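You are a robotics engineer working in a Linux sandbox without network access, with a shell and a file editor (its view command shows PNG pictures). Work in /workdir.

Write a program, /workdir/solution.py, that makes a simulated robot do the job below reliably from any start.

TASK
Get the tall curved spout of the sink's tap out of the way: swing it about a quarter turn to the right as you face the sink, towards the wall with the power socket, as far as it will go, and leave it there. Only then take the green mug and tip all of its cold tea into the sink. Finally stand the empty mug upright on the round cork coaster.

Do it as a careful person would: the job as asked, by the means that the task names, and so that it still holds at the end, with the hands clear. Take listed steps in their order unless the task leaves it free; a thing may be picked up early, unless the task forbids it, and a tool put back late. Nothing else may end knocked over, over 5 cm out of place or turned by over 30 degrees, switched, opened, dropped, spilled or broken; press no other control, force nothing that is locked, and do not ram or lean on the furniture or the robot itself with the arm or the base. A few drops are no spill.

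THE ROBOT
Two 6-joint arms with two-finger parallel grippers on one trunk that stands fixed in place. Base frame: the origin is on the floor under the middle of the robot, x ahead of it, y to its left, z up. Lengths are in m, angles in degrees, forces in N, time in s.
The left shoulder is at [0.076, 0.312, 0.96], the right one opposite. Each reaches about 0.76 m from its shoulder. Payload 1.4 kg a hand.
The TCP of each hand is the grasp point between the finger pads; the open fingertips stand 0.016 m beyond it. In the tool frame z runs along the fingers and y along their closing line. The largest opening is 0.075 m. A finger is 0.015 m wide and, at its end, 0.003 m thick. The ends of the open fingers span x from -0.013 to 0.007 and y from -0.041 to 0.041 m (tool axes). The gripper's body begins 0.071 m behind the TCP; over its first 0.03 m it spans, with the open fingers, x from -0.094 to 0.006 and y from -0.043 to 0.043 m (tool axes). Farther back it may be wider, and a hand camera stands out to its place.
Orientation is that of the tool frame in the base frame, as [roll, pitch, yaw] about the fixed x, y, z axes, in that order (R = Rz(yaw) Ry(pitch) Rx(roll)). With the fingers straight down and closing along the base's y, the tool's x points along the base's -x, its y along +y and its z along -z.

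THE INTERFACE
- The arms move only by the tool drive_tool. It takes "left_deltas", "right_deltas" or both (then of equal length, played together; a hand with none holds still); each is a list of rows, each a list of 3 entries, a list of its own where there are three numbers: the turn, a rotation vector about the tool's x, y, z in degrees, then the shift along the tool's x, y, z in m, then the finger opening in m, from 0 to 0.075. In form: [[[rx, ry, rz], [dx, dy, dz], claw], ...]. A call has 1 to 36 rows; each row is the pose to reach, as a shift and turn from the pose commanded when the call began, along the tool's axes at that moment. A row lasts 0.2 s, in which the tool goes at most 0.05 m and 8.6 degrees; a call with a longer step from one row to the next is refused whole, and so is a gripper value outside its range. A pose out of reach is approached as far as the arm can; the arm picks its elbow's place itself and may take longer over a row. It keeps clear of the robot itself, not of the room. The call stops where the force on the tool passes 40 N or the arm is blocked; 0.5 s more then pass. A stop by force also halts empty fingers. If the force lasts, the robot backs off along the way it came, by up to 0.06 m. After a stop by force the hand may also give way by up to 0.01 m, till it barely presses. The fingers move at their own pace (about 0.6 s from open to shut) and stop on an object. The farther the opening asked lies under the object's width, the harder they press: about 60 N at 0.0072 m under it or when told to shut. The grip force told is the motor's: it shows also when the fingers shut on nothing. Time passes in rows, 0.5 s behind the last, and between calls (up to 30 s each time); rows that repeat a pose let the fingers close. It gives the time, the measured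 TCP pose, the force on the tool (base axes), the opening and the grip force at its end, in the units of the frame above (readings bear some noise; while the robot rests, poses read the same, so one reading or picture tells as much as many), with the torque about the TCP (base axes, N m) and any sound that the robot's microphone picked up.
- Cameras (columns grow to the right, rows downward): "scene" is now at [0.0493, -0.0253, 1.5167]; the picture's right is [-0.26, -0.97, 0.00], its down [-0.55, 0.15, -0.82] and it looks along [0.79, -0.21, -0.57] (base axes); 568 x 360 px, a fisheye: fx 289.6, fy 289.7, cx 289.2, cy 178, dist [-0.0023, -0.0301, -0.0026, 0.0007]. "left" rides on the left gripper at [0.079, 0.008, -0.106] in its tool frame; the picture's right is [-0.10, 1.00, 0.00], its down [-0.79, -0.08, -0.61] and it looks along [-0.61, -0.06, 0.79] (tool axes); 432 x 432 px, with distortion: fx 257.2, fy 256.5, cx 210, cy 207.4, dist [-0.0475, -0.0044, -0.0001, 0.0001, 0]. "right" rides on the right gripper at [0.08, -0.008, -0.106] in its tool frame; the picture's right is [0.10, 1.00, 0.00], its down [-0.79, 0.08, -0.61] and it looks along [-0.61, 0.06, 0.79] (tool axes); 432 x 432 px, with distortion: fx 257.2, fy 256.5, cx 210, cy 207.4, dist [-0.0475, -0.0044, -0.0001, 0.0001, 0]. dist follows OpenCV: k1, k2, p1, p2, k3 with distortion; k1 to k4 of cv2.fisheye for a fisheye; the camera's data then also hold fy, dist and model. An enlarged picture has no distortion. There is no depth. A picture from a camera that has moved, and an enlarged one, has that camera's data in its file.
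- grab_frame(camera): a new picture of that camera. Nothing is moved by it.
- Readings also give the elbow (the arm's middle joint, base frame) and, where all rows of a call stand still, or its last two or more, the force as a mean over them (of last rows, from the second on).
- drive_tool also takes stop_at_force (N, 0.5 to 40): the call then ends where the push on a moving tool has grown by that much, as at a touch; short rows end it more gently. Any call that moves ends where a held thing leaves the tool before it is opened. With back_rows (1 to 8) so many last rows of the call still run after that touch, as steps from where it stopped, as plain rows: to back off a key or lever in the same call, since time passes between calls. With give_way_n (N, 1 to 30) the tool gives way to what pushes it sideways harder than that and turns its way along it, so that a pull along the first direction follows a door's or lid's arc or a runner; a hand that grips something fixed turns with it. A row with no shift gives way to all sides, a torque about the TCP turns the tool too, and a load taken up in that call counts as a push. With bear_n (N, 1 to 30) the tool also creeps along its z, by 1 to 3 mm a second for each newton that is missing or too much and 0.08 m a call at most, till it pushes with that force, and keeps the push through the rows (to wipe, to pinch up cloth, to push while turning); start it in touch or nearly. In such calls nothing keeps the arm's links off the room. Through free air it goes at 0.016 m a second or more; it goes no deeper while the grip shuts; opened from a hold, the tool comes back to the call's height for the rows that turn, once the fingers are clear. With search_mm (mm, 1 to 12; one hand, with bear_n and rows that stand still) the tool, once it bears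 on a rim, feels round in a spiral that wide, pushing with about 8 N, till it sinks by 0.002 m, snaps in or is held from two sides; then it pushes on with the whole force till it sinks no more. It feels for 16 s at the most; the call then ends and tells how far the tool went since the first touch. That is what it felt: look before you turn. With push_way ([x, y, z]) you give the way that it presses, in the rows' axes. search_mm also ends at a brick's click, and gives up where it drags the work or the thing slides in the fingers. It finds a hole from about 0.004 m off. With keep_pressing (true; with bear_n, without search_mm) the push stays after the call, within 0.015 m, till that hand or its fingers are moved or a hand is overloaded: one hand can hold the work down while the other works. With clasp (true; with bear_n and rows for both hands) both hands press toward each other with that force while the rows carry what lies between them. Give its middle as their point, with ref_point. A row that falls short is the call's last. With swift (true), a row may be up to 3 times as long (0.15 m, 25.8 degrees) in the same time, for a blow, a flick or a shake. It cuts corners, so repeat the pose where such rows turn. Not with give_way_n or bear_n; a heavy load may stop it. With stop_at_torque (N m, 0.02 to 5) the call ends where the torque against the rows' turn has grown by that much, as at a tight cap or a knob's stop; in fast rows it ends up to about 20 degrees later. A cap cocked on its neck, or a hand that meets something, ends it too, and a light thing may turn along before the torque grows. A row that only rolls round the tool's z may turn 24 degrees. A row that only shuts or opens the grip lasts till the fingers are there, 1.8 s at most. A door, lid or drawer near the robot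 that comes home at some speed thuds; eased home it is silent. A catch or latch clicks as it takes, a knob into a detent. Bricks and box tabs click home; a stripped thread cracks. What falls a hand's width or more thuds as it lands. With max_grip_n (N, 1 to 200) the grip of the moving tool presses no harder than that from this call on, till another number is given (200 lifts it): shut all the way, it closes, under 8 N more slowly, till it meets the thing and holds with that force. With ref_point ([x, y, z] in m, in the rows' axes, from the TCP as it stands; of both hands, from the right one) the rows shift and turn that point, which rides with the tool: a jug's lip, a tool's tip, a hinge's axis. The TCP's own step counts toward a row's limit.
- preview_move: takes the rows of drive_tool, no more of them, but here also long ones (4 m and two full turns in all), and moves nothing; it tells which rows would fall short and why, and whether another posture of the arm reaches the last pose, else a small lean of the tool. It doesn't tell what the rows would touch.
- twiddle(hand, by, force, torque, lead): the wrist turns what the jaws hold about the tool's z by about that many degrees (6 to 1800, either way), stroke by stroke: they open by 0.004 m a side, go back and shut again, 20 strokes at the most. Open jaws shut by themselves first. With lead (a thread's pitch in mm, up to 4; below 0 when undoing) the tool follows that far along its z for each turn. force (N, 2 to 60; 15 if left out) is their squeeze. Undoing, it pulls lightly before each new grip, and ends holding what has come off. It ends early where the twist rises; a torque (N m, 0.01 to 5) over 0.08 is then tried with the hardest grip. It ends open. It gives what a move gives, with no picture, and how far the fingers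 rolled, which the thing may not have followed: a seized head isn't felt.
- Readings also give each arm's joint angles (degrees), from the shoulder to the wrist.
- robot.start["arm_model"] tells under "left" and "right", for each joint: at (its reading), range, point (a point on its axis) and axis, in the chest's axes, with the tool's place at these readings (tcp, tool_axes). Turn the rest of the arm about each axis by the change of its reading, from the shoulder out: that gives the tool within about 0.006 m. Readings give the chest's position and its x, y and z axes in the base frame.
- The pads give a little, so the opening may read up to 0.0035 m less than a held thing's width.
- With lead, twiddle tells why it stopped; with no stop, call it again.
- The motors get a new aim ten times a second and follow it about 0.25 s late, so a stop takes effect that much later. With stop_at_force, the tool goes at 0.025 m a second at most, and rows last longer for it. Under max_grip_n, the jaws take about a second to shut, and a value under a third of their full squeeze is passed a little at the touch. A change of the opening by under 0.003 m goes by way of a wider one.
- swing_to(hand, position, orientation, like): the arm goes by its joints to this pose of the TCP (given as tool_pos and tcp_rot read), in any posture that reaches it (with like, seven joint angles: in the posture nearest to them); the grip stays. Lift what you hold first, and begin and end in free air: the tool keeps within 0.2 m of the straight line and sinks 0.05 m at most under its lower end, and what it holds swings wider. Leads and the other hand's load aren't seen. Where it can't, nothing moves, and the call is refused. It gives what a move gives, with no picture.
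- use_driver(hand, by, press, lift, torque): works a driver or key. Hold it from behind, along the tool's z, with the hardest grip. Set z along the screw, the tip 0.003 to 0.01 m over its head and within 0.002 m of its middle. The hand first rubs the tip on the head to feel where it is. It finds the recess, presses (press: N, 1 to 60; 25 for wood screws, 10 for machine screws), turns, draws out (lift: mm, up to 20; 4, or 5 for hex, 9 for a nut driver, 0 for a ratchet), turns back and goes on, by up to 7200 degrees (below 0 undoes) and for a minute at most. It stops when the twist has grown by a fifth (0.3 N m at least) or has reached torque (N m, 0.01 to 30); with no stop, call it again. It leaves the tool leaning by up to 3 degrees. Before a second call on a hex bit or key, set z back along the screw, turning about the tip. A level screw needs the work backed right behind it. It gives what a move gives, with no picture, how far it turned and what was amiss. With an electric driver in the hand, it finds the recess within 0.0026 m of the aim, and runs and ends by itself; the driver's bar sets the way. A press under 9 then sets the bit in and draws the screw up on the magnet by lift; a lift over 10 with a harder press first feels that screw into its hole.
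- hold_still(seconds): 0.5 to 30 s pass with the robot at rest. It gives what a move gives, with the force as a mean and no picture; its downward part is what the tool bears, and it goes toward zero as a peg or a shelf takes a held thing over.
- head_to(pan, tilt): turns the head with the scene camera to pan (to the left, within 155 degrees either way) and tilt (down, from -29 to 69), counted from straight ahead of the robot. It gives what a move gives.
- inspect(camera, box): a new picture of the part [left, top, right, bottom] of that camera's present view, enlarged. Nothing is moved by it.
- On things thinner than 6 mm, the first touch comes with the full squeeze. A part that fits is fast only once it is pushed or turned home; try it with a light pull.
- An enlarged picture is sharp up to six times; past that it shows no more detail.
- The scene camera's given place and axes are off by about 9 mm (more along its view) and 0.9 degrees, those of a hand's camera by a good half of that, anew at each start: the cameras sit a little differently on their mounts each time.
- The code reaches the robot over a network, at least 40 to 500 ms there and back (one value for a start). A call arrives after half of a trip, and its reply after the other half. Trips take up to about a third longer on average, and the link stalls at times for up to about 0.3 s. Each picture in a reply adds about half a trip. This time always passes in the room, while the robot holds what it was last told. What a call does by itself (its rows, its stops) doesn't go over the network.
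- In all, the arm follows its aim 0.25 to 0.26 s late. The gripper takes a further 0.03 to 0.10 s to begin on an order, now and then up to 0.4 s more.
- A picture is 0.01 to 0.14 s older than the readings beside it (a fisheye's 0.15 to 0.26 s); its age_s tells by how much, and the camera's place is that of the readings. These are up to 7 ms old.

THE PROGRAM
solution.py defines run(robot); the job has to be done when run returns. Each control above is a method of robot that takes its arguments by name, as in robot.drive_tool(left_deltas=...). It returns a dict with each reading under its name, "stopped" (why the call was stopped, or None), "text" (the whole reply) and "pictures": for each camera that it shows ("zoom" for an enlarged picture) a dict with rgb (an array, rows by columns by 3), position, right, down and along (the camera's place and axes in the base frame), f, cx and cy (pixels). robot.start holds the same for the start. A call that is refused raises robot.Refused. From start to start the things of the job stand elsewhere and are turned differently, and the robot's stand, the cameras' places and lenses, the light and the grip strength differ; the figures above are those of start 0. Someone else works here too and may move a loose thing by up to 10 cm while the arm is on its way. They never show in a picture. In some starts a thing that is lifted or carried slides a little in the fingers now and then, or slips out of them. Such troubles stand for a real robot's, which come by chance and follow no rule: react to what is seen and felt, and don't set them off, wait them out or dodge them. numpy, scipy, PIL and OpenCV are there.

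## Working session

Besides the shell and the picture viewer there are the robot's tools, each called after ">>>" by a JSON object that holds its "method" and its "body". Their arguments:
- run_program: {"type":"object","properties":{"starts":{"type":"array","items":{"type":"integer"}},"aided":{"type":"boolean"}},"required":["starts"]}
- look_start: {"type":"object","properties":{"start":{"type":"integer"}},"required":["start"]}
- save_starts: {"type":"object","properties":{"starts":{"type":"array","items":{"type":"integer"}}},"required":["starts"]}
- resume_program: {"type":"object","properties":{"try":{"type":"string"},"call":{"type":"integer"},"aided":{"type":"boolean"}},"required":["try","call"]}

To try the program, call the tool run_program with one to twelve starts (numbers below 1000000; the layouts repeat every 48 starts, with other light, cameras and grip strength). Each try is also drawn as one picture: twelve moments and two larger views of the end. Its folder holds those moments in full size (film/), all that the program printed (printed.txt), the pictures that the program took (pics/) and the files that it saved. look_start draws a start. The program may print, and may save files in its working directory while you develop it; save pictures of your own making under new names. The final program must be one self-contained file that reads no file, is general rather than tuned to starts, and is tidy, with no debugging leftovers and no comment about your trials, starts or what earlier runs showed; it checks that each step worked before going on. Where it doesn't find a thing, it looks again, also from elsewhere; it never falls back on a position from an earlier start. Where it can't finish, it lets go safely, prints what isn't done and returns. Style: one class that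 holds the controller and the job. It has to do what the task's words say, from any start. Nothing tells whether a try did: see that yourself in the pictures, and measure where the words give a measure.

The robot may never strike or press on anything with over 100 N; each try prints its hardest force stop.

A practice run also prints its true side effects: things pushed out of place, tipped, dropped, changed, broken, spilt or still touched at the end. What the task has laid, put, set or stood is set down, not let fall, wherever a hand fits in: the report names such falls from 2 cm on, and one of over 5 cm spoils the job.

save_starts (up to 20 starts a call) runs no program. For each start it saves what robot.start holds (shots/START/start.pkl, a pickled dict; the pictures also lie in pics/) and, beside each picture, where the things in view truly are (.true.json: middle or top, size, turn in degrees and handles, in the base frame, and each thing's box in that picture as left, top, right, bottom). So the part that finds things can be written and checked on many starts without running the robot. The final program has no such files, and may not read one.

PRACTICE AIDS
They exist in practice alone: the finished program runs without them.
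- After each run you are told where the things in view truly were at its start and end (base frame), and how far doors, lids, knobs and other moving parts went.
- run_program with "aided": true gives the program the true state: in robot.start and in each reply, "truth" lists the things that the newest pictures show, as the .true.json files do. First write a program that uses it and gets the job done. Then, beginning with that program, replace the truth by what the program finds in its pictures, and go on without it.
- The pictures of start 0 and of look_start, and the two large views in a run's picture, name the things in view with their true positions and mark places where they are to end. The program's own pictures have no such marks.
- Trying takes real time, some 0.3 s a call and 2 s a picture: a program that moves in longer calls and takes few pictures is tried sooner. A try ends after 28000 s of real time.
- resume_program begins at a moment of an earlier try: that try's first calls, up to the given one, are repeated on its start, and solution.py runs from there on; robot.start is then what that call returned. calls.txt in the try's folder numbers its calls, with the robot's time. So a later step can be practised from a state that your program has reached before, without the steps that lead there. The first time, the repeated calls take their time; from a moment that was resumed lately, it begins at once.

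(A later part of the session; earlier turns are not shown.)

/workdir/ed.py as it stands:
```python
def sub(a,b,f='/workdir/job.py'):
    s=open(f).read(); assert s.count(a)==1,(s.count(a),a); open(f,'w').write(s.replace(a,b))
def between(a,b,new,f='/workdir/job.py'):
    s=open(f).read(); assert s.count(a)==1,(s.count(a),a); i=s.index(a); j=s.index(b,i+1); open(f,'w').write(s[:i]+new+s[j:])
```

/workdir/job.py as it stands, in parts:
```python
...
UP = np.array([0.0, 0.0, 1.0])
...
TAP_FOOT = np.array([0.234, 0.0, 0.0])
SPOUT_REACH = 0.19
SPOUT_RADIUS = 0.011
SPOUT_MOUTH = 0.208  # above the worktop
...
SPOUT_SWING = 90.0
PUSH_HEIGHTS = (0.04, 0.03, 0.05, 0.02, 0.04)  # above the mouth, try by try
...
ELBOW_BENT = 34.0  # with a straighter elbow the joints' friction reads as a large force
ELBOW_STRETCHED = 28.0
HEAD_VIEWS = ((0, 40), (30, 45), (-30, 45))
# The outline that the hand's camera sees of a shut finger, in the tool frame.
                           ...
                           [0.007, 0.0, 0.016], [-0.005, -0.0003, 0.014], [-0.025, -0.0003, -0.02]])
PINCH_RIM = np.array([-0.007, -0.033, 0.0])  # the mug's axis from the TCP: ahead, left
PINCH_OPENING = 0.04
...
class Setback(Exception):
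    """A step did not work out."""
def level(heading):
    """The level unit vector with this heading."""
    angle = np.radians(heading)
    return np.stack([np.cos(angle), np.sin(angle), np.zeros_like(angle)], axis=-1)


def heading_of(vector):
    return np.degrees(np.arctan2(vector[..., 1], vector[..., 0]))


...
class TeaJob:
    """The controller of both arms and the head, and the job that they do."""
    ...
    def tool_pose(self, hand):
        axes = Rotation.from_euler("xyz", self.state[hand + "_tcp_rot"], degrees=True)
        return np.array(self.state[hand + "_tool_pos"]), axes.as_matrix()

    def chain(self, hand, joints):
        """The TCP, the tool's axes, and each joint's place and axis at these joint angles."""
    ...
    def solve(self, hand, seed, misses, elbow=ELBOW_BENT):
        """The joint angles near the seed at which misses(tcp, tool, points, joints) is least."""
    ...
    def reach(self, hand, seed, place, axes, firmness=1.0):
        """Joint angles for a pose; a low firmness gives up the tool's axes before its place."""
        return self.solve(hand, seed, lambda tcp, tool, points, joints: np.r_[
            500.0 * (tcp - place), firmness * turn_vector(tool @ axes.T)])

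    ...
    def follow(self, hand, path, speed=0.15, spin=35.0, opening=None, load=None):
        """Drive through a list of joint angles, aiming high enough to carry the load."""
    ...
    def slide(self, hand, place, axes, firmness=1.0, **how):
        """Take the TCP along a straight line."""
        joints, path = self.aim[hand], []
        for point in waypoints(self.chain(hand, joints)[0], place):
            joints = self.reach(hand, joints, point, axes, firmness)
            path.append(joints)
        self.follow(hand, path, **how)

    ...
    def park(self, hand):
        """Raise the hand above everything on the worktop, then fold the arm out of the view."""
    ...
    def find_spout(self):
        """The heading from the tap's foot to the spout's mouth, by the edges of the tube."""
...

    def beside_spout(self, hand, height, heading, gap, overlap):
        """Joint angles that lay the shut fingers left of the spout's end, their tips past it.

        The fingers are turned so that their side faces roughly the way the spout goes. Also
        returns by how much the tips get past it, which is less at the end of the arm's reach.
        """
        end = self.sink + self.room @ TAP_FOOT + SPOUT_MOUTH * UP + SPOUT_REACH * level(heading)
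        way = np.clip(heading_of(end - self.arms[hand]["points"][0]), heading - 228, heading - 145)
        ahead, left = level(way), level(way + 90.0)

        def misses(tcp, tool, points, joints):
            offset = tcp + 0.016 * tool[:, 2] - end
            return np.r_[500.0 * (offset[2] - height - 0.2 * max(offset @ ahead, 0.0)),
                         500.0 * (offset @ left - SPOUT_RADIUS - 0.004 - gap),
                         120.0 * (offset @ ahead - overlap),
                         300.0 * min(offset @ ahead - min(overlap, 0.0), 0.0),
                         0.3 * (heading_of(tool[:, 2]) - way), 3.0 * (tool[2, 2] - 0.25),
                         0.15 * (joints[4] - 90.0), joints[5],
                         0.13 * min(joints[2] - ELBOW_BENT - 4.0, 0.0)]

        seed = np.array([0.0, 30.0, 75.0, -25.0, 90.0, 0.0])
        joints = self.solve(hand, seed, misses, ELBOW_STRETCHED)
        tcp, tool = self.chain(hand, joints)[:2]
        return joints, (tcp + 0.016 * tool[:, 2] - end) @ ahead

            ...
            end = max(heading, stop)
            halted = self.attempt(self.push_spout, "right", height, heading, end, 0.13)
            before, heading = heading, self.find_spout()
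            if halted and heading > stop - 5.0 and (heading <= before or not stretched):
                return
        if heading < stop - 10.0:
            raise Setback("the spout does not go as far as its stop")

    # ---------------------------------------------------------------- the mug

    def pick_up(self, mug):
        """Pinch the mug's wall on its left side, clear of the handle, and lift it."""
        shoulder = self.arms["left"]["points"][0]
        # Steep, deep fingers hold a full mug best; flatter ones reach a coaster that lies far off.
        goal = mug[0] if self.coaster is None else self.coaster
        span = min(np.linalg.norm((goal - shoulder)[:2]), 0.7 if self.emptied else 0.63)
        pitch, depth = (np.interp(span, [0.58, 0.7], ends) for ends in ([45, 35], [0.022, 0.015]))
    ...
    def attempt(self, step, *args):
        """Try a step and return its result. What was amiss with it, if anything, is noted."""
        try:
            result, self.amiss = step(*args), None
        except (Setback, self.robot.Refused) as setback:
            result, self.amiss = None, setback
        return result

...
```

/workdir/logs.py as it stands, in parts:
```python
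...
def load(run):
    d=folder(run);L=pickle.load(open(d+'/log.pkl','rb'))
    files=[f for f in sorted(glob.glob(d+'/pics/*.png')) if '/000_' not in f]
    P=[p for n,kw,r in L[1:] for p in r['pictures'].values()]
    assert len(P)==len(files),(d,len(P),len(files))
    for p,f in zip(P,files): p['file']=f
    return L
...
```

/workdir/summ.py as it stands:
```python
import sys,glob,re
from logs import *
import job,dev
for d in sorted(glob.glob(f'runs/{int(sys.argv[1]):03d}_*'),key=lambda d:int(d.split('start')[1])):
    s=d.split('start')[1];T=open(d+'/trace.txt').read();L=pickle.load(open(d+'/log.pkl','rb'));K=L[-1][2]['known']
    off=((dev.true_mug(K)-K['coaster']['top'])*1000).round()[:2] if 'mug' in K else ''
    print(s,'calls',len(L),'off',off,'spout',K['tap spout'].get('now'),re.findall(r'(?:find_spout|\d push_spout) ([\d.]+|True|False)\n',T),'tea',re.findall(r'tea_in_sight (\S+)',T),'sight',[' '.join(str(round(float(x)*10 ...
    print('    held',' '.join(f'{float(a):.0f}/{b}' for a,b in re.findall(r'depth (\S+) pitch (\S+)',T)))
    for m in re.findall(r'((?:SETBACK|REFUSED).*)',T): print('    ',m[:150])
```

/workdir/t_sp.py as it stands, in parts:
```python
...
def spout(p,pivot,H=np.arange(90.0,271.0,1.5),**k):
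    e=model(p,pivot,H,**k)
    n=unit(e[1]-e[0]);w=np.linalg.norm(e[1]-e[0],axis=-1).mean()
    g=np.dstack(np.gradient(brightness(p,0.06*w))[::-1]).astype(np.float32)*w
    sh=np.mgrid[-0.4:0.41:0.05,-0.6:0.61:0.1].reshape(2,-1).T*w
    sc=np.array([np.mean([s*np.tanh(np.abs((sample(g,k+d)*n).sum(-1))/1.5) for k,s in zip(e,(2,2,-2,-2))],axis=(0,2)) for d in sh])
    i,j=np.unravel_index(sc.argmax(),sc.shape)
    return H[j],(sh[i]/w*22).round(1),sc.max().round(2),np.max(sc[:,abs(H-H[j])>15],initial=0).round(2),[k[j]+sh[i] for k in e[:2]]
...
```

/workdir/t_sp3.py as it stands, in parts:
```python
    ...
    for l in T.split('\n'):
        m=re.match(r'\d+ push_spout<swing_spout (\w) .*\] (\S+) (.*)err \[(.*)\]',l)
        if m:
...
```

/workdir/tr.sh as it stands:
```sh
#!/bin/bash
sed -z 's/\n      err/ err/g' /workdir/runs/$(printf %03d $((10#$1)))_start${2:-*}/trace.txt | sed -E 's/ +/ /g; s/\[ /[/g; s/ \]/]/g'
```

```bash
cd /workdir && cat > e.py <<'EOF'
from ed import *
sub('''PINCH_RIM = np''','''# Ways to push: the opening, the pushing tip in the tool frame, the wrist's roll, the fingers' rise.
SHUT_HAND = (0.0, np.array([0.0, 0.0, 0.016]), 0.0, 0.25)
SPREAD_HAND = (0.075, np.array([0.004, 0.039, 0.016]), -90.0, 0.55)  # reaches 1 cm farther
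PINCH_RIM = np''')
between('    def beside_spout(self','    # ---------------------------------------------------------------- the mug','''    def beside_spout(self, hand, height, heading, gap=0.0, overlap=0.03, pusher=SHUT_HAND):
        """Joint angles that lay the fingers left of the spout's end, the pushing tip past it.

        The fingers are turned so that their side faces roughly the way the spout goes. Also
        returns by how much the tip gets past it, which is less at the end of the arm's reach.
        """
        end = self.sink + self.room @ TAP_FOOT + SPOUT_MOUTH * UP + SPOUT_REACH * level(heading)
        way = np.clip(heading_of(end - self.arms[hand]["points"][0]), heading - 228, heading - 145)
        ahead, left = level(way), level(way + 90.0)
        _, tip, roll, rise = pusher

        def misses(tcp, tool, points, joints):
            offset = tcp + tool @ tip - end
            return np.r_[500.0 * (offset[2] - height - 0.2 * max(offset @ ahead, 0.0)),
                         500.0 * (offset @ left - SPOUT_RADIUS - 0.004 - gap),
                         120.0 * (offset @ ahead - overlap),
                         300.0 * min(offset @ ahead - min(overlap, 0.0), 0.0),
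                         0.3 * (heading_of(tool[:, 2]) - way), 3.0 * (tool[2, 2] - rise),
                         0.15 * (joints[4] - 90.0), joints[5] - roll,
                         0.13 * min(joints[2] - ELBOW_BENT - 4.0, 0.0)]

        seed = np.array([0.0, 30.0, 75.0, -25.0, 90.0, roll])
        joints = self.solve(hand, seed, misses, ELBOW_STRETCHED)
        tcp, tool = self.chain(hand, joints)[:2]
        return joints, (tcp + tool @ tip - end) @ ahead

    def push_spout(self, hand, height, start, end, overrun=0.0, pusher=SHUT_HAND):
        """Push the spout round from one heading to another, then on by at most the overrun.

        Returns whether the fingers were brought to a halt.
        """
        # Fingers that advance while the spout still comes towards them would wedge it.
        least = np.clip(self.beside_spout(hand, height, start)[1] - 0.003, 0.007, 0.018)

        def beside(heading, gap, farther=0.0):
            overlap = np.interp(heading, [150.0, 195.0, 225.0], [0.028, least, 0.04]) + farther
            return self.beside_spout(hand, height, heading, gap, overlap, pusher)[0]

        arc = [beside(heading, 0.0) for heading in np.linspace(start, end, 16)]
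        stages = np.array_split(arc, int((end - start) / 25.0) + 1)
        stages += [[beside(end, -extra, 0.2 * extra)] for extra in np.arange(0.025, overrun, 0.025)]
        try:
            self.follow(hand, [beside(start, 0.04, by) for by in (-0.16, -0.1, -0.05, 0.0)],
                        opening=pusher[0])
            for stage in stages:
                self.follow(hand, stage, speed=0.04)
                lag = np.linalg.norm(self.tool_pose(hand)[0] - self.sent[hand][0])
                if self.state["stopped"] or lag > 0.062:
                    return True
            return False
        finally:
            tcp, tool = self.tool_pose(hand)
            left, back = level(heading_of(tool[:, 2]) + [90.0, 180.0])
            self.slide(hand, tcp + 0.008 * left + 0.015 * back, tool, speed=0.05)
            self.slide(hand, tcp + 0.02 * left + 0.16 * back, tool)
            self.park(hand)

    def swing_spout(self):
        """Swing the spout to the right until it is both felt and seen to be at its stop."""
        heading = self.find_spout()
        stop = heading + SPOUT_SWING
        # At full stretch the fingers can stick on the spout, so a halt takes a second try.
        stretched = self.beside_spout("right", PUSH_HEIGHTS[0], stop)[1] < 0.015
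        for height in PUSH_HEIGHTS:
            left, right = (self.beside_spout(hand, height, heading)[1] for hand in self.arms)
            if right < min(left, 0.026) and stop - heading > 60.0:
                self.attempt(self.push_spout, "left", height, heading, heading + 30.0)
                heading = self.find_spout()
            end = max(heading, stop)
            pusher = SPREAD_HAND if stretched and stop - heading < 20.0 else SHUT_HAND
            halted = self.attempt(self.push_spout, "right", height, heading, end, 0.13, pusher)
            before, heading = heading, self.find_spout()
            if halted and heading > stop - 5.0 and (heading <= before or not stretched):
                return
        if heading < stop - 10.0:
            raise Setback("the spout does not go as far as its stop")
        print("The spout is swung aside as far as the arm reaches, but its stop was not felt.")

''')
EOF
python3 e.py; awk 'length>100{print FILENAME": "FNR}' job.py; python3 - <<'EOF'
import pickle,numpy as np,job
class R: pass
r=R();r.start=pickle.load(open('shots/0/start.pkl','rb'));J=job.TeaJob(r)
for sink in [(0.644,0.024),(0.695,-0.226),(0.695,-0.026)]:
    J.sink=np.r_[sink,0.91]
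    for p in (job.SHUT_HAND,job.SPREAD_HAND):
        for gap,ov in ((0.04,-0.12),(0,0.04),(-0.1,0.06)):
            q,o=J.beside_spout('right',0.03,240,gap,ov,p);t,T=J.chain('right',q)[:2]
            print(sink,p[0],q.round(),round(o*1000,1),t.round(3),T[:,0].round(2),T[:,1].round(2))
EOF
```

```text
(0.644, 0.024) 0.0 [ 19.  24.  99. -48.  95.   0.] -119.9 [ 0.639 -0.116  1.144] [ 0.26  0.09 -0.96] [-0.25  0.97  0.02]
(0.644, 0.024) 0.0 [ 14.  67.  30. -31.  91.   0.] 25.9 [ 0.791 -0.124  1.147] [ 0.38  0.09 -0.92] [-0.22  0.97  0.01]
(0.644, 0.024) 0.0 [  5.  69.  28. -30.  86.  -0.] 22.7 [ 0.809 -0.221  1.146] [ 0.4   0.04 -0.91] [-0.16  0.99 -0.03]
(0.644, 0.024) 0.075 [ 24.  36.  99. -79.  98. -90.] -119.6 [ 0.62  -0.121  1.172] [ 0.3  -0.95 -0.08] [ 0.51  0.23 -0.83]
(0.644, 0.024) 0.075 [ 18.  68.  30. -32.  92. -90.] 25.1 [ 0.774 -0.125  1.182] [ 0.27 -0.96 -0.02] [ 0.39  0.13 -0.91]
(0.644, 0.024) 0.075 [  9.  69.  28. -30.  85. -90.] 26.2 [ 0.796 -0.22   1.182] [ 0.22 -0.97  0.03] [ 0.39  0.06 -0.92]
(0.695, -0.226) 0.0 [ -9.  43.  90. -79.  76.  -0.] -119.0 [ 0.693 -0.363  1.139] [ 0.59 -0.1  -0.8 ] [-0.04  0.99 -0.15]
(0.695, -0.226) 0.0 [ -8.  69.  28. -31.  81.  -0.] -6.6 [ 0.809 -0.376  1.14 ] [ 0.41 -0.06 -0.91] [-0.01  1.   -0.07]
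(0.695, -0.226) 0.0 [-14.  69.  28. -31.  84.  -0.] -40.1 [ 0.796 -0.47   1.136] [ 0.39 -0.11 -0.92] [ 0.16  0.99 -0.05]
(0.695, -0.226) 0.075 [ -4.  41.  93. -79.  79. -90.] -119.2 [ 0.67  -0.358  1.171] [ 0.08 -0.99  0.11] [ 0.57 -0.04 -0.82]
(0.695, -0.226) 0.075 [ -5.  69.  28. -31.  77. -90.] 0.4 [ 0.801 -0.372  1.177] [ 0.12 -0.99  0.09] [ 0.39 -0.04 -0.92]
(0.695, -0.226) 0.075 [-13.  70.  28. -30.  74. -90.] -34.2 [ 0.787 -0.466  1.173] [ 0.03 -0.99  0.11] [ 0.37 -0.09 -0.93]
(0.695, -0.026) 0.0 [ 12.  31.  87. -42.  90.   0.] -120.0 [ 0.69  -0.165  1.144] [ 0.24  0.05 -0.97] [-0.21  0.98  0.  ]
(0.695, -0.026) 0.0 [  9.  69.  28. -31.  89.  -0.] -11.2 [ 0.805 -0.18   1.14 ] [ 0.4   0.06 -0.92] [-0.17  0.98 -0.01]
(0.695, -0.026) 0.0 [  1.  69.  28. -31.  87.  -0.] -22.3 [ 0.815 -0.277  1.138] [ 0.4   0.   -0.92] [-0.07  1.   -0.03]
(0.695, -0.026) 0.075 [ 17.  44.  87. -77.  94. -90.] -119.9 [ 0.67  -0.167  1.171] [ 0.25 -0.97 -0.04] [ 0.55  0.17 -0.81]
(0.695, -0.026) 0.075 [ 11.  69.  28. -30.  84. -90.] -7.6 [ 0.794 -0.181  1.176] [ 0.29 -0.96  0.04] [ 0.37  0.08 -0.92]
(0.695, -0.026) 0.075 [  3.  69.  28. -29.  79. -90.] -17.0 [ 0.805 -0.276  1.175] [ 0.22 -0.97  0.07] [ 0.38  0.02 -0.93]
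```

>>> {"method": "run_program", "body": {"starts": [47,64,79,39], "aided": true}}

```text
start 47: the program ran to its end; ended at 202 s after 88 calls; force stops 0; side effects: none; picture: runs/035_start47/film.png
truly, at the start (base frame, m): tap spout middle [0.861, 0.013, 1.182], turned to -30.0 degrees (shut 0.0, open 60.0); mug middle [0.5, 0.323, 0.957], turned 104.0 degrees; sink bowl middle [0.695, -0.026, 0.752], turned -90.0 degrees; coaster top [0.652, 0.296, 0.916], turned -12.0 degrees; sponge middle [0.498, 0.53, 0.926]; coaster middle [0.652, 0.296, 0.913], turned -12.0 degrees; mug middle [0.538, -0.59, 0.957], turned -120.0 degrees
truly, at the end (base frame, m): tap spout middle [0.888, -0.092, 1.182], turned to 58.7 degrees (shut 0.0, open 60.0); mug middle [0.5, 0.323, 0.957], turned 104.0 degrees; sink bowl middle [0.695, -0.026, 0.752], turned -90.0 degrees; coaster top [0.652, 0.296, 0.916], turned -12.0 degrees; sponge middle [0.498, 0.53, 0.926]; mug middle [0.538, -0.59, 0.957], turned -120.0 degrees; teapot lid middle [0.557, -0.794, 1.039], turned -100.0 degrees; teapot middle [0.558, -0.79, 0.969], turned -100.0 degrees; kitchen scale middle [0.578, 0.73, 0.919], turned -90.0 degrees
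truly, parts that move: tap spout turns from 0 (shut) to 60 (open) degrees: -30 at the start, -30 to 58.7 on the way, 58.7 at the end; kitchen scale tare button slides from 0 (shut) to 2 (open) mm: -0 at the start, -0 to -0 on the way, -0 at the end; tap lever turns from 0 (shut) to 40 (open) degrees: -0 at the start, -0 to -0 on the way, -0 at the end
The spout is swung aside as far as the arm reaches, but its stop was not felt.

start 64: the program ran to its end; ended at 109 s after 48 calls; force stops 0; side effects: none; picture: runs/035_start64/film.png
truly, at the start (base frame, m): tap spout middle [0.861, 0.013, 1.182], turned to -30.0 degrees (shut 0.0, open 60.0); mug middle [0.511, 0.358, 0.957], turned 66.0 degrees; sink bowl middle [0.695, -0.026, 0.752], turned -90.0 degrees; coaster top [0.678, 0.4, 0.916], turned -75.0 degrees; sponge middle [0.498, 0.53, 0.926]; mug middle [0.538, -0.59, 0.957], turned -120.0 degrees; coaster middle [0.678, 0.4, 0.913], turned -75.0 degrees
truly, at the end (base frame, m): tap spout middle [0.889, -0.093, 1.182], turned to 60.0 degrees (shut 0.0, open 60.0); mug middle [0.511, 0.358, 0.957], turned 66.0 degrees; sink bowl middle [0.695, -0.026, 0.752], turned -90.0 degrees; coaster top [0.678, 0.4, 0.916], turned -75.0 degrees; sponge middle [0.498, 0.53, 0.926]; mug middle [0.538, -0.59, 0.957], turned -120.0 degrees; teapot lid middle [0.557, -0.794, 1.039], turned -100.0 degrees; teapot middle [0.558, -0.79, 0.969], turned -100.0 degrees
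truly, parts that move: tap spout turns from 0 (shut) to 60 (open) degrees: -30 at the start, -30 to 60 on the way, 60 at the end; kitchen scale tare button slides from 0 (shut) to 2 (open) mm: -0 at the start, -0 to -0 on the way, -0 at the end; tap lever turns from 0 (shut) to 40 (open) degrees: -0 at the start, -0 to -0 on the way, -0 at the end

start 79: the program ran to its end; ended at 108 s after 52 calls; force stops 0; side effects: none; picture: runs/035_start79/film.png
truly, at the start (base frame, m): tap spout middle [0.811, 0.063, 1.182], turned to -30.0 degrees (shut 0.0, open 60.0); mug middle [0.451, 0.354, 0.957], turned 59.0 degrees; sink bowl middle [0.644, 0.024, 0.752], turned -90.0 degrees; coaster top [0.689, 0.385, 0.916], turned -71.0 degrees; mug middle [0.488, -0.54, 0.957], turned -120.0 degrees; sponge middle [0.448, 0.58, 0.926]; teapot middle [0.508, -0.74, 0.969], turned -100.0 degrees; teapot lid middle [0.507, -0.744, 1.039], turned -100.0 degrees; tumbler middle [0.628, 0.528, 0.956], turned -90.0 degrees; coaster middle [0.689, 0.385, 0.913], turned -71.0 degrees
truly, at the end (base frame, m): tap spout middle [0.839, -0.043, 1.182], turned to 60.0 degrees (shut 0.0, open 60.0); mug middle [0.451, 0.354, 0.957], turned 59.0 degrees; sink bowl middle [0.644, 0.024, 0.752], turned -90.0 degrees; coaster top [0.689, 0.385, 0.916], turned -71.0 degrees; sponge middle [0.448, 0.58, 0.926]; mug middle [0.488, -0.54, 0.957], turned -120.0 degrees; teapot lid middle [0.507, -0.744, 1.039], turned -100.0 degrees; teapot middle [0.508, -0.74, 0.969], turned -100.0 degrees; tumbler middle [0.628, 0.528, 0.956], turned -90.0 degrees; kitchen scale middle [0.528, 0.78, 0.919], turned -90.0 degrees
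truly, parts that move: tap spout turns from 0 (shut) to 60 (open) degrees: -30 at the start, -30 to 60 on the way, 60 at the end; kitchen scale tare button slides from 0 (shut) to 2 (open) mm: -0 at the start, -0 to -0 on the way, -0 at the end; tap lever turns from 0 (shut) to 40 (open) degrees: -0 at the start, -0 to -0 on the way, -0 at the end

start 39: the program ran to its end; ended at 88 s after 40 calls; force stops 0; side effects: none; picture: runs/035_start39/film.png
truly, at the start (base frame, m): tap spout middle [0.861, -0.187, 1.182], turned to -30.0 degrees (shut 0.0, open 60.0); mug middle [0.476, 0.193, 0.957], turned 116.0 degrees; sink bowl middle [0.695, -0.226, 0.752], turned -90.0 degrees; coaster top [0.67, 0.163, 0.916], turned 129.0 degrees; sponge middle [0.498, 0.33, 0.926]; kitchen scale tare button middle [0.492, 0.475, 0.929], slid to -0.0 (shut 0.0, open 0.002); kitchen scale middle [0.578, 0.53, 0.919], turned -90.0 degrees; top service counter drawer middle [0.625, 0.443, 0.779], slid to 0.0 (shut 0.0, open 0.475); tumbler middle [0.678, 0.369, 0.956], turned -90.0 degrees; coaster middle [0.67, 0.163, 0.913], turned 129.0 degrees; second service counter drawer middle [0.625, 0.443, 0.635], slid to 0.0 (shut 0.0, open 0.475)
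truly, at the end (base frame, m): tap spout middle [0.889, -0.293, 1.182], turned to 60.0 degrees (shut 0.0, open 60.0); mug middle [0.476, 0.193, 0.957], turned 116.0 degrees; sink bowl middle [0.695, -0.226, 0.752], turned -90.0 degrees; coaster top [0.67, 0.163, 0.916], turned 129.0 degrees; kitchen scale tare button middle [0.492, 0.475, 0.929], slid to -0.0 (shut 0.0, open 0.002); sponge middle [0.498, 0.33, 0.926]; kitchen scale middle [0.578, 0.53, 0.919], turned -90.0 degrees; mug middle [0.538, -0.79, 0.957], turned -120.0 degrees
truly, parts that move: tap spout turns from 0 (shut) to 60 (open) degrees: -30 at the start, -30 to 60 on the way, 60 at the end; kitchen scale tare button slides from 0 (shut) to 2 (open) mm: -0 at the start, -0 to -0 on the way, -0 at the end; top service counter drawer slides from 0 (shut) to 475 (open) mm: 0 at the start, 0 to 0 on the way, 0 at the end; second service counter drawer slides from 0 (shut) to 475 (open) mm: 0 at the start, 0 to 0 on the way, 0 at the end; tap lever turns from 0 (shut) to 40 (open) degrees: -0 at the start, -0 to -0 on the way, -0 at the end
```

```bash
cd /workdir && for s in 47 64 79 39; do echo == $s; ./tr.sh 35 $s | grep -E 'spout|SETBACK' | grep -v -E ' w 0\.[01] ' | sed 's/push_spout<swing_spout//' | cut -c1-150; done
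```

```text
== 47
 12 find_spout 150.0
 19 push_spout False
 21 find_spout 175.5
22  r [0.718 0.046 1.171] w 0.2 q [29 64 32 -30 94 0] -5.6 err [-5 1 17]
23  r [0.748 -0.05 1.148] w 0.2 q [20 55 43 -23 90 0] 11.0 err [-1 10 -9]
24  r [0.785 -0.116 1.162] w 0.2 q [14 66 29 -30 90 0] 34.0 err [-3 6 7]
25  r [0.798 -0.164 1.156] w 0.2 q [10 68 28 -31 88 0] 49.3 err [-4 11 8]
26  r [0.804 -0.197 1.155] w 0.2 q [8 68 28 -30 88 0] 54.2 err [-2 2 7]
27  r [0.806 -0.221 1.153] w 0.2 q [6 67 29 -31 88 0] 54.2 err [-2 2 5]
28  r [0.81 -0.244 1.152] w 0.2 q [4 69 27 -30 88 0] 54.2 err [-1 3 4]
29  r [0.812 -0.271 1.151] w 0.2 q [2 69 27 -30 87 0] 54.2 err [0 1 4]
30  r [0.812 -0.293 1.15] w 0.2 q [0 68 28 -31 87 0] 54.2 err [-1 2 3]
31  r [0.802 -0.287 1.122] w 0.2 q [0 61 45 -38 87 0] 54.2 err [6 -2 -27]
32  r [0.655 -0.283 1.143] w 0.2 q [1 25 105 -64 88 0] 54.2 err [4 -1 -7]
33 park< r [0.253 -0.527 1.157] w 0.2 q [-50 -20 90 59 90 0] 54.2 err [3 -1 -3]
 34 push_spout False
 36 find_spout 234.0
37  r [0.777 -0.126 1.185] w 75.2 q [17 69 27 -30 89 -90] 54.2 err [-3 -1 9]
38  r [0.793 -0.174 1.175] w 75.2 q [12 70 28 -30 83 -90] 54.2 err [0 2 -1]
39  r [0.797 -0.196 1.175] w 75.2 q [9 70 28 -30 81 -90] 57.5 err [0 3 -1]
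40  r [0.801 -0.222 1.171] w 75.2 q [7 69 29 -30 81 -90] 57.5 err [0 1 -4]
41  r [0.804 -0.244 1.171] w 75.2 q [5 70 28 -29 80 -90] 57.5 err [1 2 -4]
42  r [0.804 -0.268 1.173] w 75.2 q [3 69 28 -30 79 -90] 57.5 err [0 2 -2]
43  r [0.805 -0.292 1.172] w 75.2 q [1 69 28 -30 78 -90] 57.5 err [0 2 -2]
44  r [0.795 -0.289 1.147] w 75.2 q [2 62 47 -38 78 -90] 57.5 err [6 -1 -26]
45  r [0.65 -0.311 1.165] w 75.2 q [-1 27 105 -64 76 -90] 57.5 err [5 1 -7]
46 park< r [0.253 -0.526 1.157] w 75.2 q [-50 -20 90 60 90 0] 57.5 err [3 0 -3]
 47 push_spout False
 49 find_spout 237.0
50  r [0.779 -0.132 1.193] w 75.2 q [16 69 26 -29 85 -90] 57.5 err [1 2 -1]
51  r [0.79 -0.175 1.189] w 75.2 q [11 69 27 -29 82 -90] 57.5 err [2 2 -6]
52  r [0.794 -0.199 1.187] w 75.2 q [9 68 28 -29 81 -90] 57.5 err [2 2 -7]
53  r [0.797 -0.221 1.185] w 75.2 q [7 68 28 -30 80 -90] 57.5 err [2 3 -8]
54  r [0.799 -0.245 1.186] w 75.2 q [5 68 29 -30 80 -90] 57.5 err [2 2 -7]
55  r [0.801 -0.268 1.186] w 75.2 q [3 68 28 -30 78 -90] 57.5 err [2 3 -6]
56  r [0.801 -0.291 1.189] w 75.2 q [1 68 27 -29 78 -90] 57.5 err [1 3 -3]
57  r [0.792 -0.289 1.163] w 75.2 q [2 60 46 -37 78 -90] 57.5 err [7 -1 -27]
58  r [0.645 -0.311 1.182] w 75.2 q [-1 25 105 -63 76 -90] 57.5 err [4 1 -7]
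59 park< r [0.252 -0.528 1.157] w 75.2 q [-50 -20 90 59 90 0] 57.5 err [2 -2 -3]
 60 push_spout False
 62 find_spout 237.0
63  r [0.786 -0.131 1.162] w 75.2 q [16 70 29 -30 87 -90] 57.5 err [0 1 -4]
64  r [0.797 -0.174 1.16] w 75.2 q [12 70 28 -30 84 -90] 57.5 err [1 1 -7]
65  r [0.801 -0.198 1.161] w 75.2 q [9 70 28 -30 82 -90] 58.7 err [1 1 -5]
66  r [0.805 -0.22 1.159] w 75.2 q [8 70 29 -30 81 -90] 58.7 err [2 2 -7]
67  r [0.806 -0.244 1.162] w 75.2 q [5 70 28 -29 80 -90] 58.7 err [1 2 -4]
68  r [0.808 -0.267 1.165] w 75.2 q [3 70 27 -29 79 -90] 58.7 err [1 3 -1]
69  r [0.809 -0.292 1.163] w 75.2 q [1 71 26 -29 78 -90] 58.7 err [1 2 -2]
70  r [0.798 -0.29 1.139] w 75.2 q [2 62 46 -38 78 -90] 58.7 err [5 -2 -24]
71  r [0.652 -0.311 1.156] w 75.2 q [-1 28 106 -64 76 -90] 58.7 err [3 1 -7]
72 park< r [0.252 -0.527 1.157] w 75.2 q [-50 -20 90 60 90 0] 58.7 err [3 -1 -3]
 73 push_spout False
 75 find_spout 238.5
76  r [0.779 -0.135 1.195] w 75.2 q [15 69 26 -29 85 -90] 58.7 err [-3 0 10]
77  r [0.791 -0.175 1.181] w 75.2 q [12 68 29 -30 83 -90] 58.7 err [0 1 -4]
78  r [0.795 -0.199 1.181] w 75.2 q [9 68 29 -30 81 -90] 58.7 err [0 1 -3]
79  r [0.798 -0.221 1.181] w 75.2 q [7 68 29 -30 80 -90] 58.7 err [0 2 -4]
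80  r [0.8 -0.245 1.181] w 75.2 q [5 68 29 -30 80 -90] 58.7 err [0 2 -3]
81  r [0.802 -0.268 1.181] w 75.2 q [3 68 29 -30 79 -90] 58.7 err [0 3 -3]
82  r [0.803 -0.292 1.179] w 75.2 q [1 68 29 -30 78 -90] 58.7 err [1 3 -4]
83  r [0.791 -0.289 1.156] w 75.2 q [2 60 48 -38 78 -90] 58.7 err [4 -1 -24]
84  r [0.648 -0.31 1.173] w 75.2 q [-1 26 105 -63 76 -90] 58.7 err [4 1 -7]
85 park< r [0.251 -0.529 1.156] w 75.2 q [-50 -20 91 59 90 -1] 58.7 err [2 -2 -4]
 86 push_spout False
 88 find_spout 238.5
== 64
 12 find_spout 150.0
 19 push_spout False
 21 find_spout 175.5
 34 push_spout False
 36 find_spout 237.0
37  r [0.778 -0.128 1.182] w 75.2 q [16 68 30 -31 88 -90] 60.0 err [-3 0 6]
38  r [0.79 -0.171 1.183] w 75.2 q [12 69 28 -29 84 -90] 60.0 err [-2 1 7]
39  r [0.793 -0.189 1.184] w 75.2 q [10 69 28 -29 83 -90] 60.0 err [-3 7 8]
40  r [0.794 -0.191 1.183] w 75.1 q [9 69 28 -30 79 -90] 60.0 err [-6 28 8]
41  r [0.794 -0.194 1.183] w 75.2 q [8 69 29 -32 76 -89] 60.0 err [-9 49 7]
42  r [0.794 -0.196 1.183] w 75.1 q [8 69 29 -31 73 -89] 60.0 err [-10 71 8]
43  r [0.782 -0.195 1.17] w 75.2 q [8 60 46 -39 73 -89] 60.0 err [4 0 -13]
44  r [0.646 -0.247 1.176] w 75.2 q [3 26 104 -64 69 -87] 60.0 err [4 2 -6]
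45 park< r [0.252 -0.527 1.155] w 75.2 q [-50 -20 91 60 90 0] 60.0 err [3 -1 -5]
 46 push_spout True
 48 find_spout 237.0
== 79
 12 find_spout 150.0
 19 push_spout False
 25 find_spout 178.5
26  r [0.672 0.093 1.166] w 0.2 q [34 54 44 -24 94 0] -3.7 err [-3 2 8]
27  r [0.704 -0.003 1.145] w 0.2 q [25 47 58 -29 90 0] 14.8 err [-1 8 -13]
28  r [0.75 -0.06 1.169] w 0.2 q [19 56 40 -21 91 0] 37.2 err [-4 5 8]
29  r [0.784 -0.109 1.164] w 0.2 q [15 67 28 -30 90 0] 54.8 err [-4 6 10]
30  r [0.79 -0.124 1.155] w 0.2 q [13 68 29 -31 89 0] 60.0 err [-4 14 1]
31  r [0.789 -0.126 1.155] w 0.2 q [12 67 29 -32 85 1] 60.0 err [-9 37 2]
32  r [0.789 -0.127 1.155] w 0.2 q [12 68 28 -31 82 2] 60.0 err [-14 61 2]
33  r [0.776 -0.125 1.141] w 0.2 q [12 60 46 -39 82 2] 60.0 err [4 0 -14]
34  r [0.634 -0.16 1.15] w 0.2 q [11 24 105 -63 82 2] 60.0 err [2 3 -6]
35 park< r [0.252 -0.531 1.154] w 0.2 q [-50 -20 91 59 90 0] 60.0 err [2 -4 -5]
 36 push_spout True
 40 find_spout 238.5
41  r [0.76 -0.075 1.18] w 75.2 q [22 69 28 -31 94 -90] 60.0 err [0 1 -1]
42  r [0.776 -0.114 1.172] w 75.2 q [18 69 29 -31 92 -90] 60.0 err [2 2 -8]
43  r [0.779 -0.124 1.171] w 75.2 q [17 69 30 -32 89 -90] 60.0 err [-1 15 -10]
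44  r [0.781 -0.126 1.173] w 75.2 q [16 69 30 -31 86 -90] 60.0 err [-5 37 -8]
45  r [0.784 -0.127 1.174] w 75.2 q [15 70 28 -30 81 -91] 60.0 err [-7 60 -7]
46  r [0.785 -0.13 1.173] w 75.2 q [14 69 28 -30 78 -91] 60.0 err [-10 81 -8]
47  r [0.772 -0.128 1.16] w 75.2 q [14 62 46 -38 78 -91] 60.0 err [4 1 -12]
48  r [0.637 -0.18 1.165] w 75.2 q [12 27 105 -64 77 -90] 60.0 err [4 3 -7]
49 park< r [0.254 -0.526 1.157] w 75.2 q [-49 -20 90 60 90 0] 60.0 err [4 0 -2]
 50 push_spout True
 52 find_spout 238.5
== 39
 12 find_spout 150.0
13  r [0.77 -0.068 1.16] w 0.2 q [20 67 29 -32 100 0] -30.0 err [-2 0 6]
14  r [0.765 -0.145 1.138] w 0.2 q [12 51 52 -25 90 0] -16.7 err [1 17 -21]
15  r [0.762 -0.234 1.143] w 0.2 q [6 46 61 -29 91 0] 10.0 err [3 7 -14]
16  r [0.802 -0.307 1.165] w 0.2 q [0 62 36 -30 90 0] 34.7 err [-3 7 7]
17  r [0.807 -0.356 1.157] w 0.2 q [-6 68 28 -31 84 0] 49.9 err [-2 12 9]
18  r [0.807 -0.364 1.156] w 0.2 q [-7 68 28 -31 82 0] 52.6 err [0 27 8]
19  r [0.806 -0.373 1.154] w 0.2 q [-8 68 28 -31 81 1] 55.5 err [2 42 8]
20  r [0.804 -0.39 1.153] w 0.2 q [-9 68 28 -31 80 1] 60.0 err [4 49 8]
21  r [0.793 -0.462 1.153] w 0.2 q [-14 68 28 -31 85 0] 60.0 err [-3 -1 9]
22  r [0.79 -0.482 1.15] w 0.2 q [-15 68 28 -31 86 0] 60.0 err [-1 3 7]
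23  r [0.779 -0.474 1.138] w 0.2 q [-14 60 45 -39 86 0] 60.0 err [2 -2 -12]
24  r [0.64 -0.435 1.143] w 0.2 q [-14 25 105 -64 86 0] 60.0 err [4 -1 -7]
25 park< r [0.252 -0.527 1.157] w 0.2 q [-50 -20 90 60 90 0] 60.0 err [2 -1 -3]
 26 push_spout False
 28 find_spout 240.0
29  r [0.803 -0.328 1.18] w 75.1 q [-1 69 28 -30 79 -90] 60.0 err [-1 -2 3]
30  r [0.803 -0.363 1.175] w 75.1 q [-4 69 28 -29 77 -90] 60.0 err [0 2 -1]
31  r [0.801 -0.376 1.177] w 75.1 q [-6 69 28 -29 75 -90] 60.0 err [1 12 2]
32  r [0.8 -0.379 1.176] w 75.0 q [-7 69 28 -30 72 -90] 60.0 err [3 33 2]
33  r [0.8 -0.381 1.176] w 75.1 q [-8 70 28 -30 70 -90] 60.0 err [6 54 3]
34  r [0.798 -0.383 1.176] w 75.0 q [-8 69 28 -31 68 -89] 60.0 err [9 74 4]
35  r [0.786 -0.382 1.163] w 75.1 q [-8 61 46 -39 67 -89] 60.0 err [4 -2 -12]
36  r [0.643 -0.408 1.168] w 75.1 q [-14 28 103 -65 62 -87] 60.0 err [4 0 -7]
37 park< r [0.252 -0.526 1.157] w 75.1 q [-50 -20 90 60 90 0] 60.0 err [2 0 -3]
 38 push_spout True
 40 find_spout 240.0
```

```bash
cd /workdir && cat > e.py <<'EOF'
from ed import *
sub('''ELBOW_STRETCHED = 28.0
''','')
between('# Ways to push:','PINCH_RIM = np','''# Ways to push the spout. The spread hand lies on its side and reaches farthest, with one finger.
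SHUT_HAND = {"opening": 0.0, "tip": (0.0, 0.0, 0.016), "roll": 0.0, "rise": 0.25, "elbow": 28.0}
SPREAD_HAND = {"opening": 0.075, "tip": (0.004, 0.039, 0.016), "roll": -90.0, "rise": 0.5,
               "elbow": 19.0}
''')
sub('''        _, tip, roll, rise = pusher
''','''        tip, roll, elbow = pusher["tip"], pusher["roll"], pusher["elbow"]
''')
sub('(tool[2, 2] - rise)','(tool[2, 2] - pusher["rise"])')
sub('min(joints[2] - ELBOW_BENT - 4.0, 0.0)','min(joints[2] - elbow - 10.0, 0.0)')
sub('misses, ELBOW_STRETCHED)','misses, elbow)')
sub('opening=pusher[0])','opening=pusher["opening"])')
EOF
python3 e.py; awk 'length>100{print FILENAME": "FNR}' job.py; cat > t_f.py <<'EOF'
import sys,glob,pickle,numpy as np
for d in sorted(glob.glob(f'runs/{int(sys.argv[1]):03d}_*')):
    L=pickle.load(open(d+'/log.pkl','rb'));print(d);o=[]
    for i,(n,kw,r) in enumerate(L):
        w=r.get('who','')
        if n=='drive_tool' and 'right_deltas' in kw and w.startswith('push_spout') and r['right_width']>0.07:
            lag=np.linalg.norm(np.array(r['right_tool_pos'])-r['J']['sent']['right'][0]) if 'J' in r else 0
            o.append(f"e{r['right_joint angles'][3]:.0f}/z{r['right_tool_pos'][2]*1000-1154:.0f}/F{np.linalg.norm(r['right_contact_force']):.0f}/L{lag*1000:.0f}"+('!'+r['stopped'][:60] if r['stopped'] else ''));now=r['known']['tap spout']['now']
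        elif o: print('  ',now,' '.join(o[:-2]));o=[]
EOF
python3 t_f.py 35
```

```text
runs/035_start39
   60.0 e28/z26/F7/L4 e28/z21/F8/L2 e28/z23/F5/L12 e28/z22/F7/L33 e28/z22/F6/L54 e28/z22/F9/L75
runs/035_start47
   57.5 e27/z31/F6/L9 e28/z21/F0/L2 e28/z21/F1/L3 e29/z18/F3/L4 e28/z17/F2/L5 e28/z18/F1/L3 e28/z18/F2/L3
   57.5 e26/z39/F9/L2 e27/z35/F4/L6 e28/z33/F4/L8 e28/z31/F1/L9 e29/z32/F2/L8 e28/z32/F2/L7 e27/z35/F3/L5
   58.7 e29/z8/F10/L4 e28/z6/F2/L7 e28/z7/F1/L6 e29/z5/F1/L8 e28/z8/F3/L5 e27/z11/F2/L3 e26/z9/F13/L3
   58.7 e26/z41/F4/L10 e29/z27/F1/L4 e29/z28/F3/L4 e29/z26/F7/L5 e29/z27/F1/L4 e29/z27/F1/L4 e29/z25/F2/L5
runs/035_start64
   60.0 e30/z28/F9/L7 e28/z29/F7/L7 e28/z30/F7/L11 e28/z29/F5/L30 e29/z29/F5/L51 e29/z29/F7/L72
runs/035_start79
   60.0 e28/z26/F4/L2 e29/z18/F9/L9 e30/z17/F3/L18 e30/z19/F6/L39 e28/z20/F13/L61 e28/z18/F9/L82
```

>>> {"method": "run_program", "body": {"starts": [47,32,79,57], "aided": true}}

```text
start 47: the program ran to its end; ended at 207 s after 88 calls; force stops 0; side effects: none; picture: runs/036_start47/film.png
truly, at the start (base frame, m): tap spout middle [0.861, 0.013, 1.182], turned to -30.0 degrees (shut 0.0, open 60.0); mug middle [0.5, 0.323, 0.957], turned 104.0 degrees; sink bowl middle [0.695, -0.026, 0.752], turned -90.0 degrees; coaster top [0.652, 0.296, 0.916], turned -12.0 degrees; sponge middle [0.498, 0.53, 0.926]; coaster middle [0.652, 0.296, 0.913], turned -12.0 degrees; mug middle [0.538, -0.59, 0.957], turned -120.0 degrees
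truly, at the end (base frame, m): tap spout middle [0.889, -0.093, 1.182], turned to 60.0 degrees (shut 0.0, open 60.0); mug middle [0.5, 0.323, 0.957], turned 104.0 degrees; sink bowl middle [0.695, -0.026, 0.752], turned -90.0 degrees; coaster top [0.652, 0.296, 0.916], turned -12.0 degrees; sponge middle [0.498, 0.53, 0.926]; mug middle [0.538, -0.59, 0.957], turned -120.0 degrees; teapot lid middle [0.557, -0.794, 1.039], turned -100.0 degrees; kitchen scale middle [0.578, 0.73, 0.919], turned -90.0 degrees; teapot middle [0.558, -0.79, 0.969], turned -100.0 degrees
truly, parts that move: tap spout turns from 0 (shut) to 60 (open) degrees: -30 at the start, -30 to 60 on the way, 60 at the end; kitchen scale tare button slides from 0 (shut) to 2 (open) mm: -0 at the start, -0 to -0 on the way, -0 at the end; tap lever turns from 0 (shut) to 40 (open) degrees: -0 at the start, -0 to -0 on the way, -0 at the end
The spout is swung aside as far as the arm reaches, but its stop was not felt.

start 32: the program ran to its end; ended at 157 s after 60 calls; force stops 0; side effects: none; picture: runs/036_start32/film.png
truly, at the start (base frame, m): tap spout middle [0.861, 0.013, 1.182], turned to -30.0 degrees (shut 0.0, open 60.0); mug middle [0.433, 0.301, 0.957], turned 140.0 degrees; sink bowl middle [0.695, -0.026, 0.752], turned -90.0 degrees; coaster top [0.627, 0.296, 0.916], turned 125.0 degrees; coaster middle [0.627, 0.296, 0.913], turned 125.0 degrees; mug middle [0.538, -0.59, 0.957], turned -120.0 degrees
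truly, at the end (base frame, m): tap spout middle [0.889, -0.093, 1.182], turned to 60.0 degrees (shut 0.0, open 60.0); mug middle [0.433, 0.301, 0.957], turned 140.0 degrees; sink bowl middle [0.695, -0.026, 0.752], turned -90.0 degrees; coaster top [0.627, 0.296, 0.916], turned 125.0 degrees; sponge middle [0.498, 0.53, 0.926]; mug middle [0.538, -0.59, 0.957], turned -120.0 degrees; teapot lid middle [0.557, -0.794, 1.039], turned -100.0 degrees; teapot middle [0.558, -0.79, 0.969], turned -100.0 degrees; kitchen scale middle [0.578, 0.73, 0.919], turned -90.0 degrees
truly, parts that move: tap spout turns from 0 (shut) to 60 (open) degrees: -30 at the start, -30 to 60 on the way, 60 at the end; kitchen scale tare button slides from 0 (shut) to 2 (open) mm: -0 at the start, -0 to -0 on the way, -0 at the end; tap lever turns from 0 (shut) to 40 (open) degrees: -0 at the start, -0 to -0 on the way, -0 at the end

start 79: the program ran to its end; ended at 102 s after 45 calls; force stops 0; side effects: none; picture: runs/036_start79/film.png
truly, at the start (base frame, m): tap spout middle [0.811, 0.063, 1.182], turned to -30.0 degrees (shut 0.0, open 60.0); mug middle [0.451, 0.354, 0.957], turned 59.0 degrees; sink bowl middle [0.644, 0.024, 0.752], turned -90.0 degrees; coaster top [0.689, 0.385, 0.916], turned -71.0 degrees; mug middle [0.488, -0.54, 0.957], turned -120.0 degrees; sponge middle [0.448, 0.58, 0.926]; teapot middle [0.508, -0.74, 0.969], turned -100.0 degrees; teapot lid middle [0.507, -0.744, 1.039], turned -100.0 degrees; tumbler middle [0.628, 0.528, 0.956], turned -90.0 degrees; coaster middle [0.689, 0.385, 0.913], turned -71.0 degrees
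truly, at the end (base frame, m): tap spout middle [0.839, -0.043, 1.182], turned to 60.0 degrees (shut 0.0, open 60.0); mug middle [0.451, 0.354, 0.957], turned 59.0 degrees; sink bowl middle [0.644, 0.024, 0.752], turned -90.0 degrees; coaster top [0.689, 0.385, 0.916], turned -71.0 degrees; sponge middle [0.448, 0.58, 0.926]; mug middle [0.488, -0.54, 0.957], turned -120.0 degrees; teapot lid middle [0.507, -0.744, 1.039], turned -100.0 degrees; teapot middle [0.508, -0.74, 0.969], turned -100.0 degrees; tumbler middle [0.628, 0.528, 0.956], turned -90.0 degrees; kitchen scale middle [0.528, 0.78, 0.919], turned -90.0 degrees
truly, parts that move: tap spout turns from 0 (shut) to 60 (open) degrees: -30 at the start, -30 to 60 on the way, 60 at the end; kitchen scale tare button slides from 0 (shut) to 2 (open) mm: -0 at the start, -0 to -0 on the way, -0 at the end; tap lever turns from 0 (shut) to 40 (open) degrees: -0 at the start, -0 to -0 on the way, -0 at the end

start 57: the program ran to its end; ended at 149 s after 58 calls; force stops 4, the hardest at 40 N; side effects: none; picture: runs/036_start57/film.png
truly, at the start (base frame, m): tap spout middle [0.861, -0.187, 1.182], turned to -30.0 degrees (shut 0.0, open 60.0); mug middle [0.463, 0.185, 0.957], turned 130.0 degrees; sink bowl middle [0.695, -0.226, 0.752], turned -90.0 degrees; coaster top [0.653, 0.112, 0.916], turned 83.0 degrees; sponge middle [0.498, 0.33, 0.926]; kitchen scale tare button middle [0.492, 0.475, 0.929], slid to -0.0 (shut 0.0, open 0.002); kitchen scale middle [0.578, 0.53, 0.919], turned -90.0 degrees; top service counter drawer middle [0.625, 0.443, 0.779], slid to 0.0 (shut 0.0, open 0.475); coaster middle [0.653, 0.112, 0.913], turned 83.0 degrees; tumbler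 middle [0.721, 0.32, 0.956], turned -90.0 degrees; second service counter drawer middle [0.625, 0.443, 0.635], slid to 0.0 (shut 0.0, open 0.475)
truly, at the end (base frame, m): tap spout middle [0.889, -0.293, 1.182], turned to 60.0 degrees (shut 0.0, open 60.0); mug middle [0.463, 0.185, 0.957], turned 130.0 degrees; sink bowl middle [0.695, -0.226, 0.752], turned -90.0 degrees; coaster top [0.653, 0.112, 0.916], turned 83.0 degrees; kitchen scale tare button middle [0.492, 0.475, 0.929], slid to -0.0 (shut 0.0, open 0.002); sponge middle [0.498, 0.33, 0.926]; kitchen scale middle [0.578, 0.53, 0.919], turned -90.0 degrees; mug middle [0.538, -0.79, 0.957], turned -120.0 degrees
truly, parts that move: tap spout turns from 0 (shut) to 60 (open) degrees: -30 at the start, -30 to 60 on the way, 60 at the end; kitchen scale tare button slides from 0 (shut) to 2 (open) mm: -0 at the start, -0 to -0 on the way, -0 at the end; top service counter drawer slides from 0 (shut) to 475 (open) mm: 0 at the start, 0 to 0 on the way, 0 at the end; second service counter drawer slides from 0 (shut) to 475 (open) mm: 0 at the start, 0 to 0 on the way, 0 at the end; tap lever turns from 0 (shut) to 40 (open) degrees: -0 at the start, -0 to -0 on the way, -0 at the end
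The spout is swung aside as far as the arm reaches, but its stop was not felt.
```

```bash
cd /workdir && python3 t_f.py 36; python3 summ.py 36 | grep -v held
```

```text
runs/036_start32
   60.0 e23/z46/F13/L24 e21/z20/F9/L3 e21/z14/F8/L17 e21/z11/F3/L12 e22/z10/F3/L12 e22/z5/F17/L17 e22/z3/F8/L19
   60.0 e22/z59/F11/L19 e22/z38/F9/L4 e22/z38/F10/L17 e21/z38/F13/L38 e21/z39/F6/L58 e21/z38/F8/L79
runs/036_start47
   60.0 e22/z10/F10/L13 e17/z47/F5/L26 e18/z10/F6/L16 e21/z20/F2/L3 e20/z20/F1/L3 e19/z14/F3/L8 e22/z14/F7/L7
   60.0 e16/z59/F5/L19 e17/z48/F2/L8 e19/z35/F1/L6 e19/z37/F2/L4 e23/z39/F3/L2 e20/z27/F9/L14 e18/z40/F5/L3
   60.0 e19/z-5/F7/L19 e20/z7/F2/L6 e20/z12/F1/L1 e21/z6/F6/L7 e21/z8/F1/L4 e22/z1/F2/L11 e19/z14/F3/L3
   60.0 e17/z15/F5/L18 e22/z24/F1/L7 e20/z30/F1/L1 e21/z28/F7/L4 e20/z28/F3/L4 e19/z34/F4/L5 e23/z26/F1/L4
runs/036_start57
   60.0 e23/z46/F12/L23 e25/z-57/F4/L0!stopped in row 8 (right hand): the force on the tool passed 
   60.0 e24/z66/F13/L26 e24/z-19/F2/L0!stopped in row 8 (right hand): the force on the tool passed 
   60.0 e22/z35/F12/L21 e25/z-42/F3/L0!stopped in row 8 (right hand): the force on the tool passed 
   60.0 e23/z50/F11/L18 e26/z-36/F11/L0!stopped in row 8 (right hand): the force on the tool passed 
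runs/036_start79
   60.0 e20/z32/F2/L6 e23/z17/F3/L10 e26/z18/F6/L21 e23/z19/F6/L42 e21/z18/F9/L63
32 calls 61 off [-179.   -7.] spout 60.0 ['151.5', 'False', '180.0', 'True', '238.5', 'False', '238.5', 'True', '238.5'] tea [] sight []
47 calls 89 off [-147.    9.] spout 60.0 ['150.0', 'False', '175.5', 'False', '232.5', 'False', '237.0', 'False', '237.0', 'False', '237.0', 'False', '237.0'] tea [] sight []
57 calls 59 off [-178.   58.] spout 60.0 ['150.0', 'True', '238.5', '238.5', '238.5', '238.5', '238.5'] tea [] sight []
     SETBACK the right arm stopped in row 8 (right hand): the force on the tool passed its limit at 40 N (the readings are from after the stop); the comman
     SETBACK the right arm stopped in row 8 (right hand): the force on the tool passed its limit at 40 N (the readings are from after the stop); the comman
     SETBACK the right arm stopped in row 8 (right hand): the force on the tool passed its limit at 40 N (the readings are from after the stop); the comman
     SETBACK the right arm stopped in row 8 (right hand): the force on the tool passed its limit at 40 N (the readings are from after the stop); the comman
79 calls 46 off [-248.  -47.] spout 60.0 ['151.5', 'False', '178.5', 'True', '240.0', 'True', '240.0'] tea [] sight []
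```

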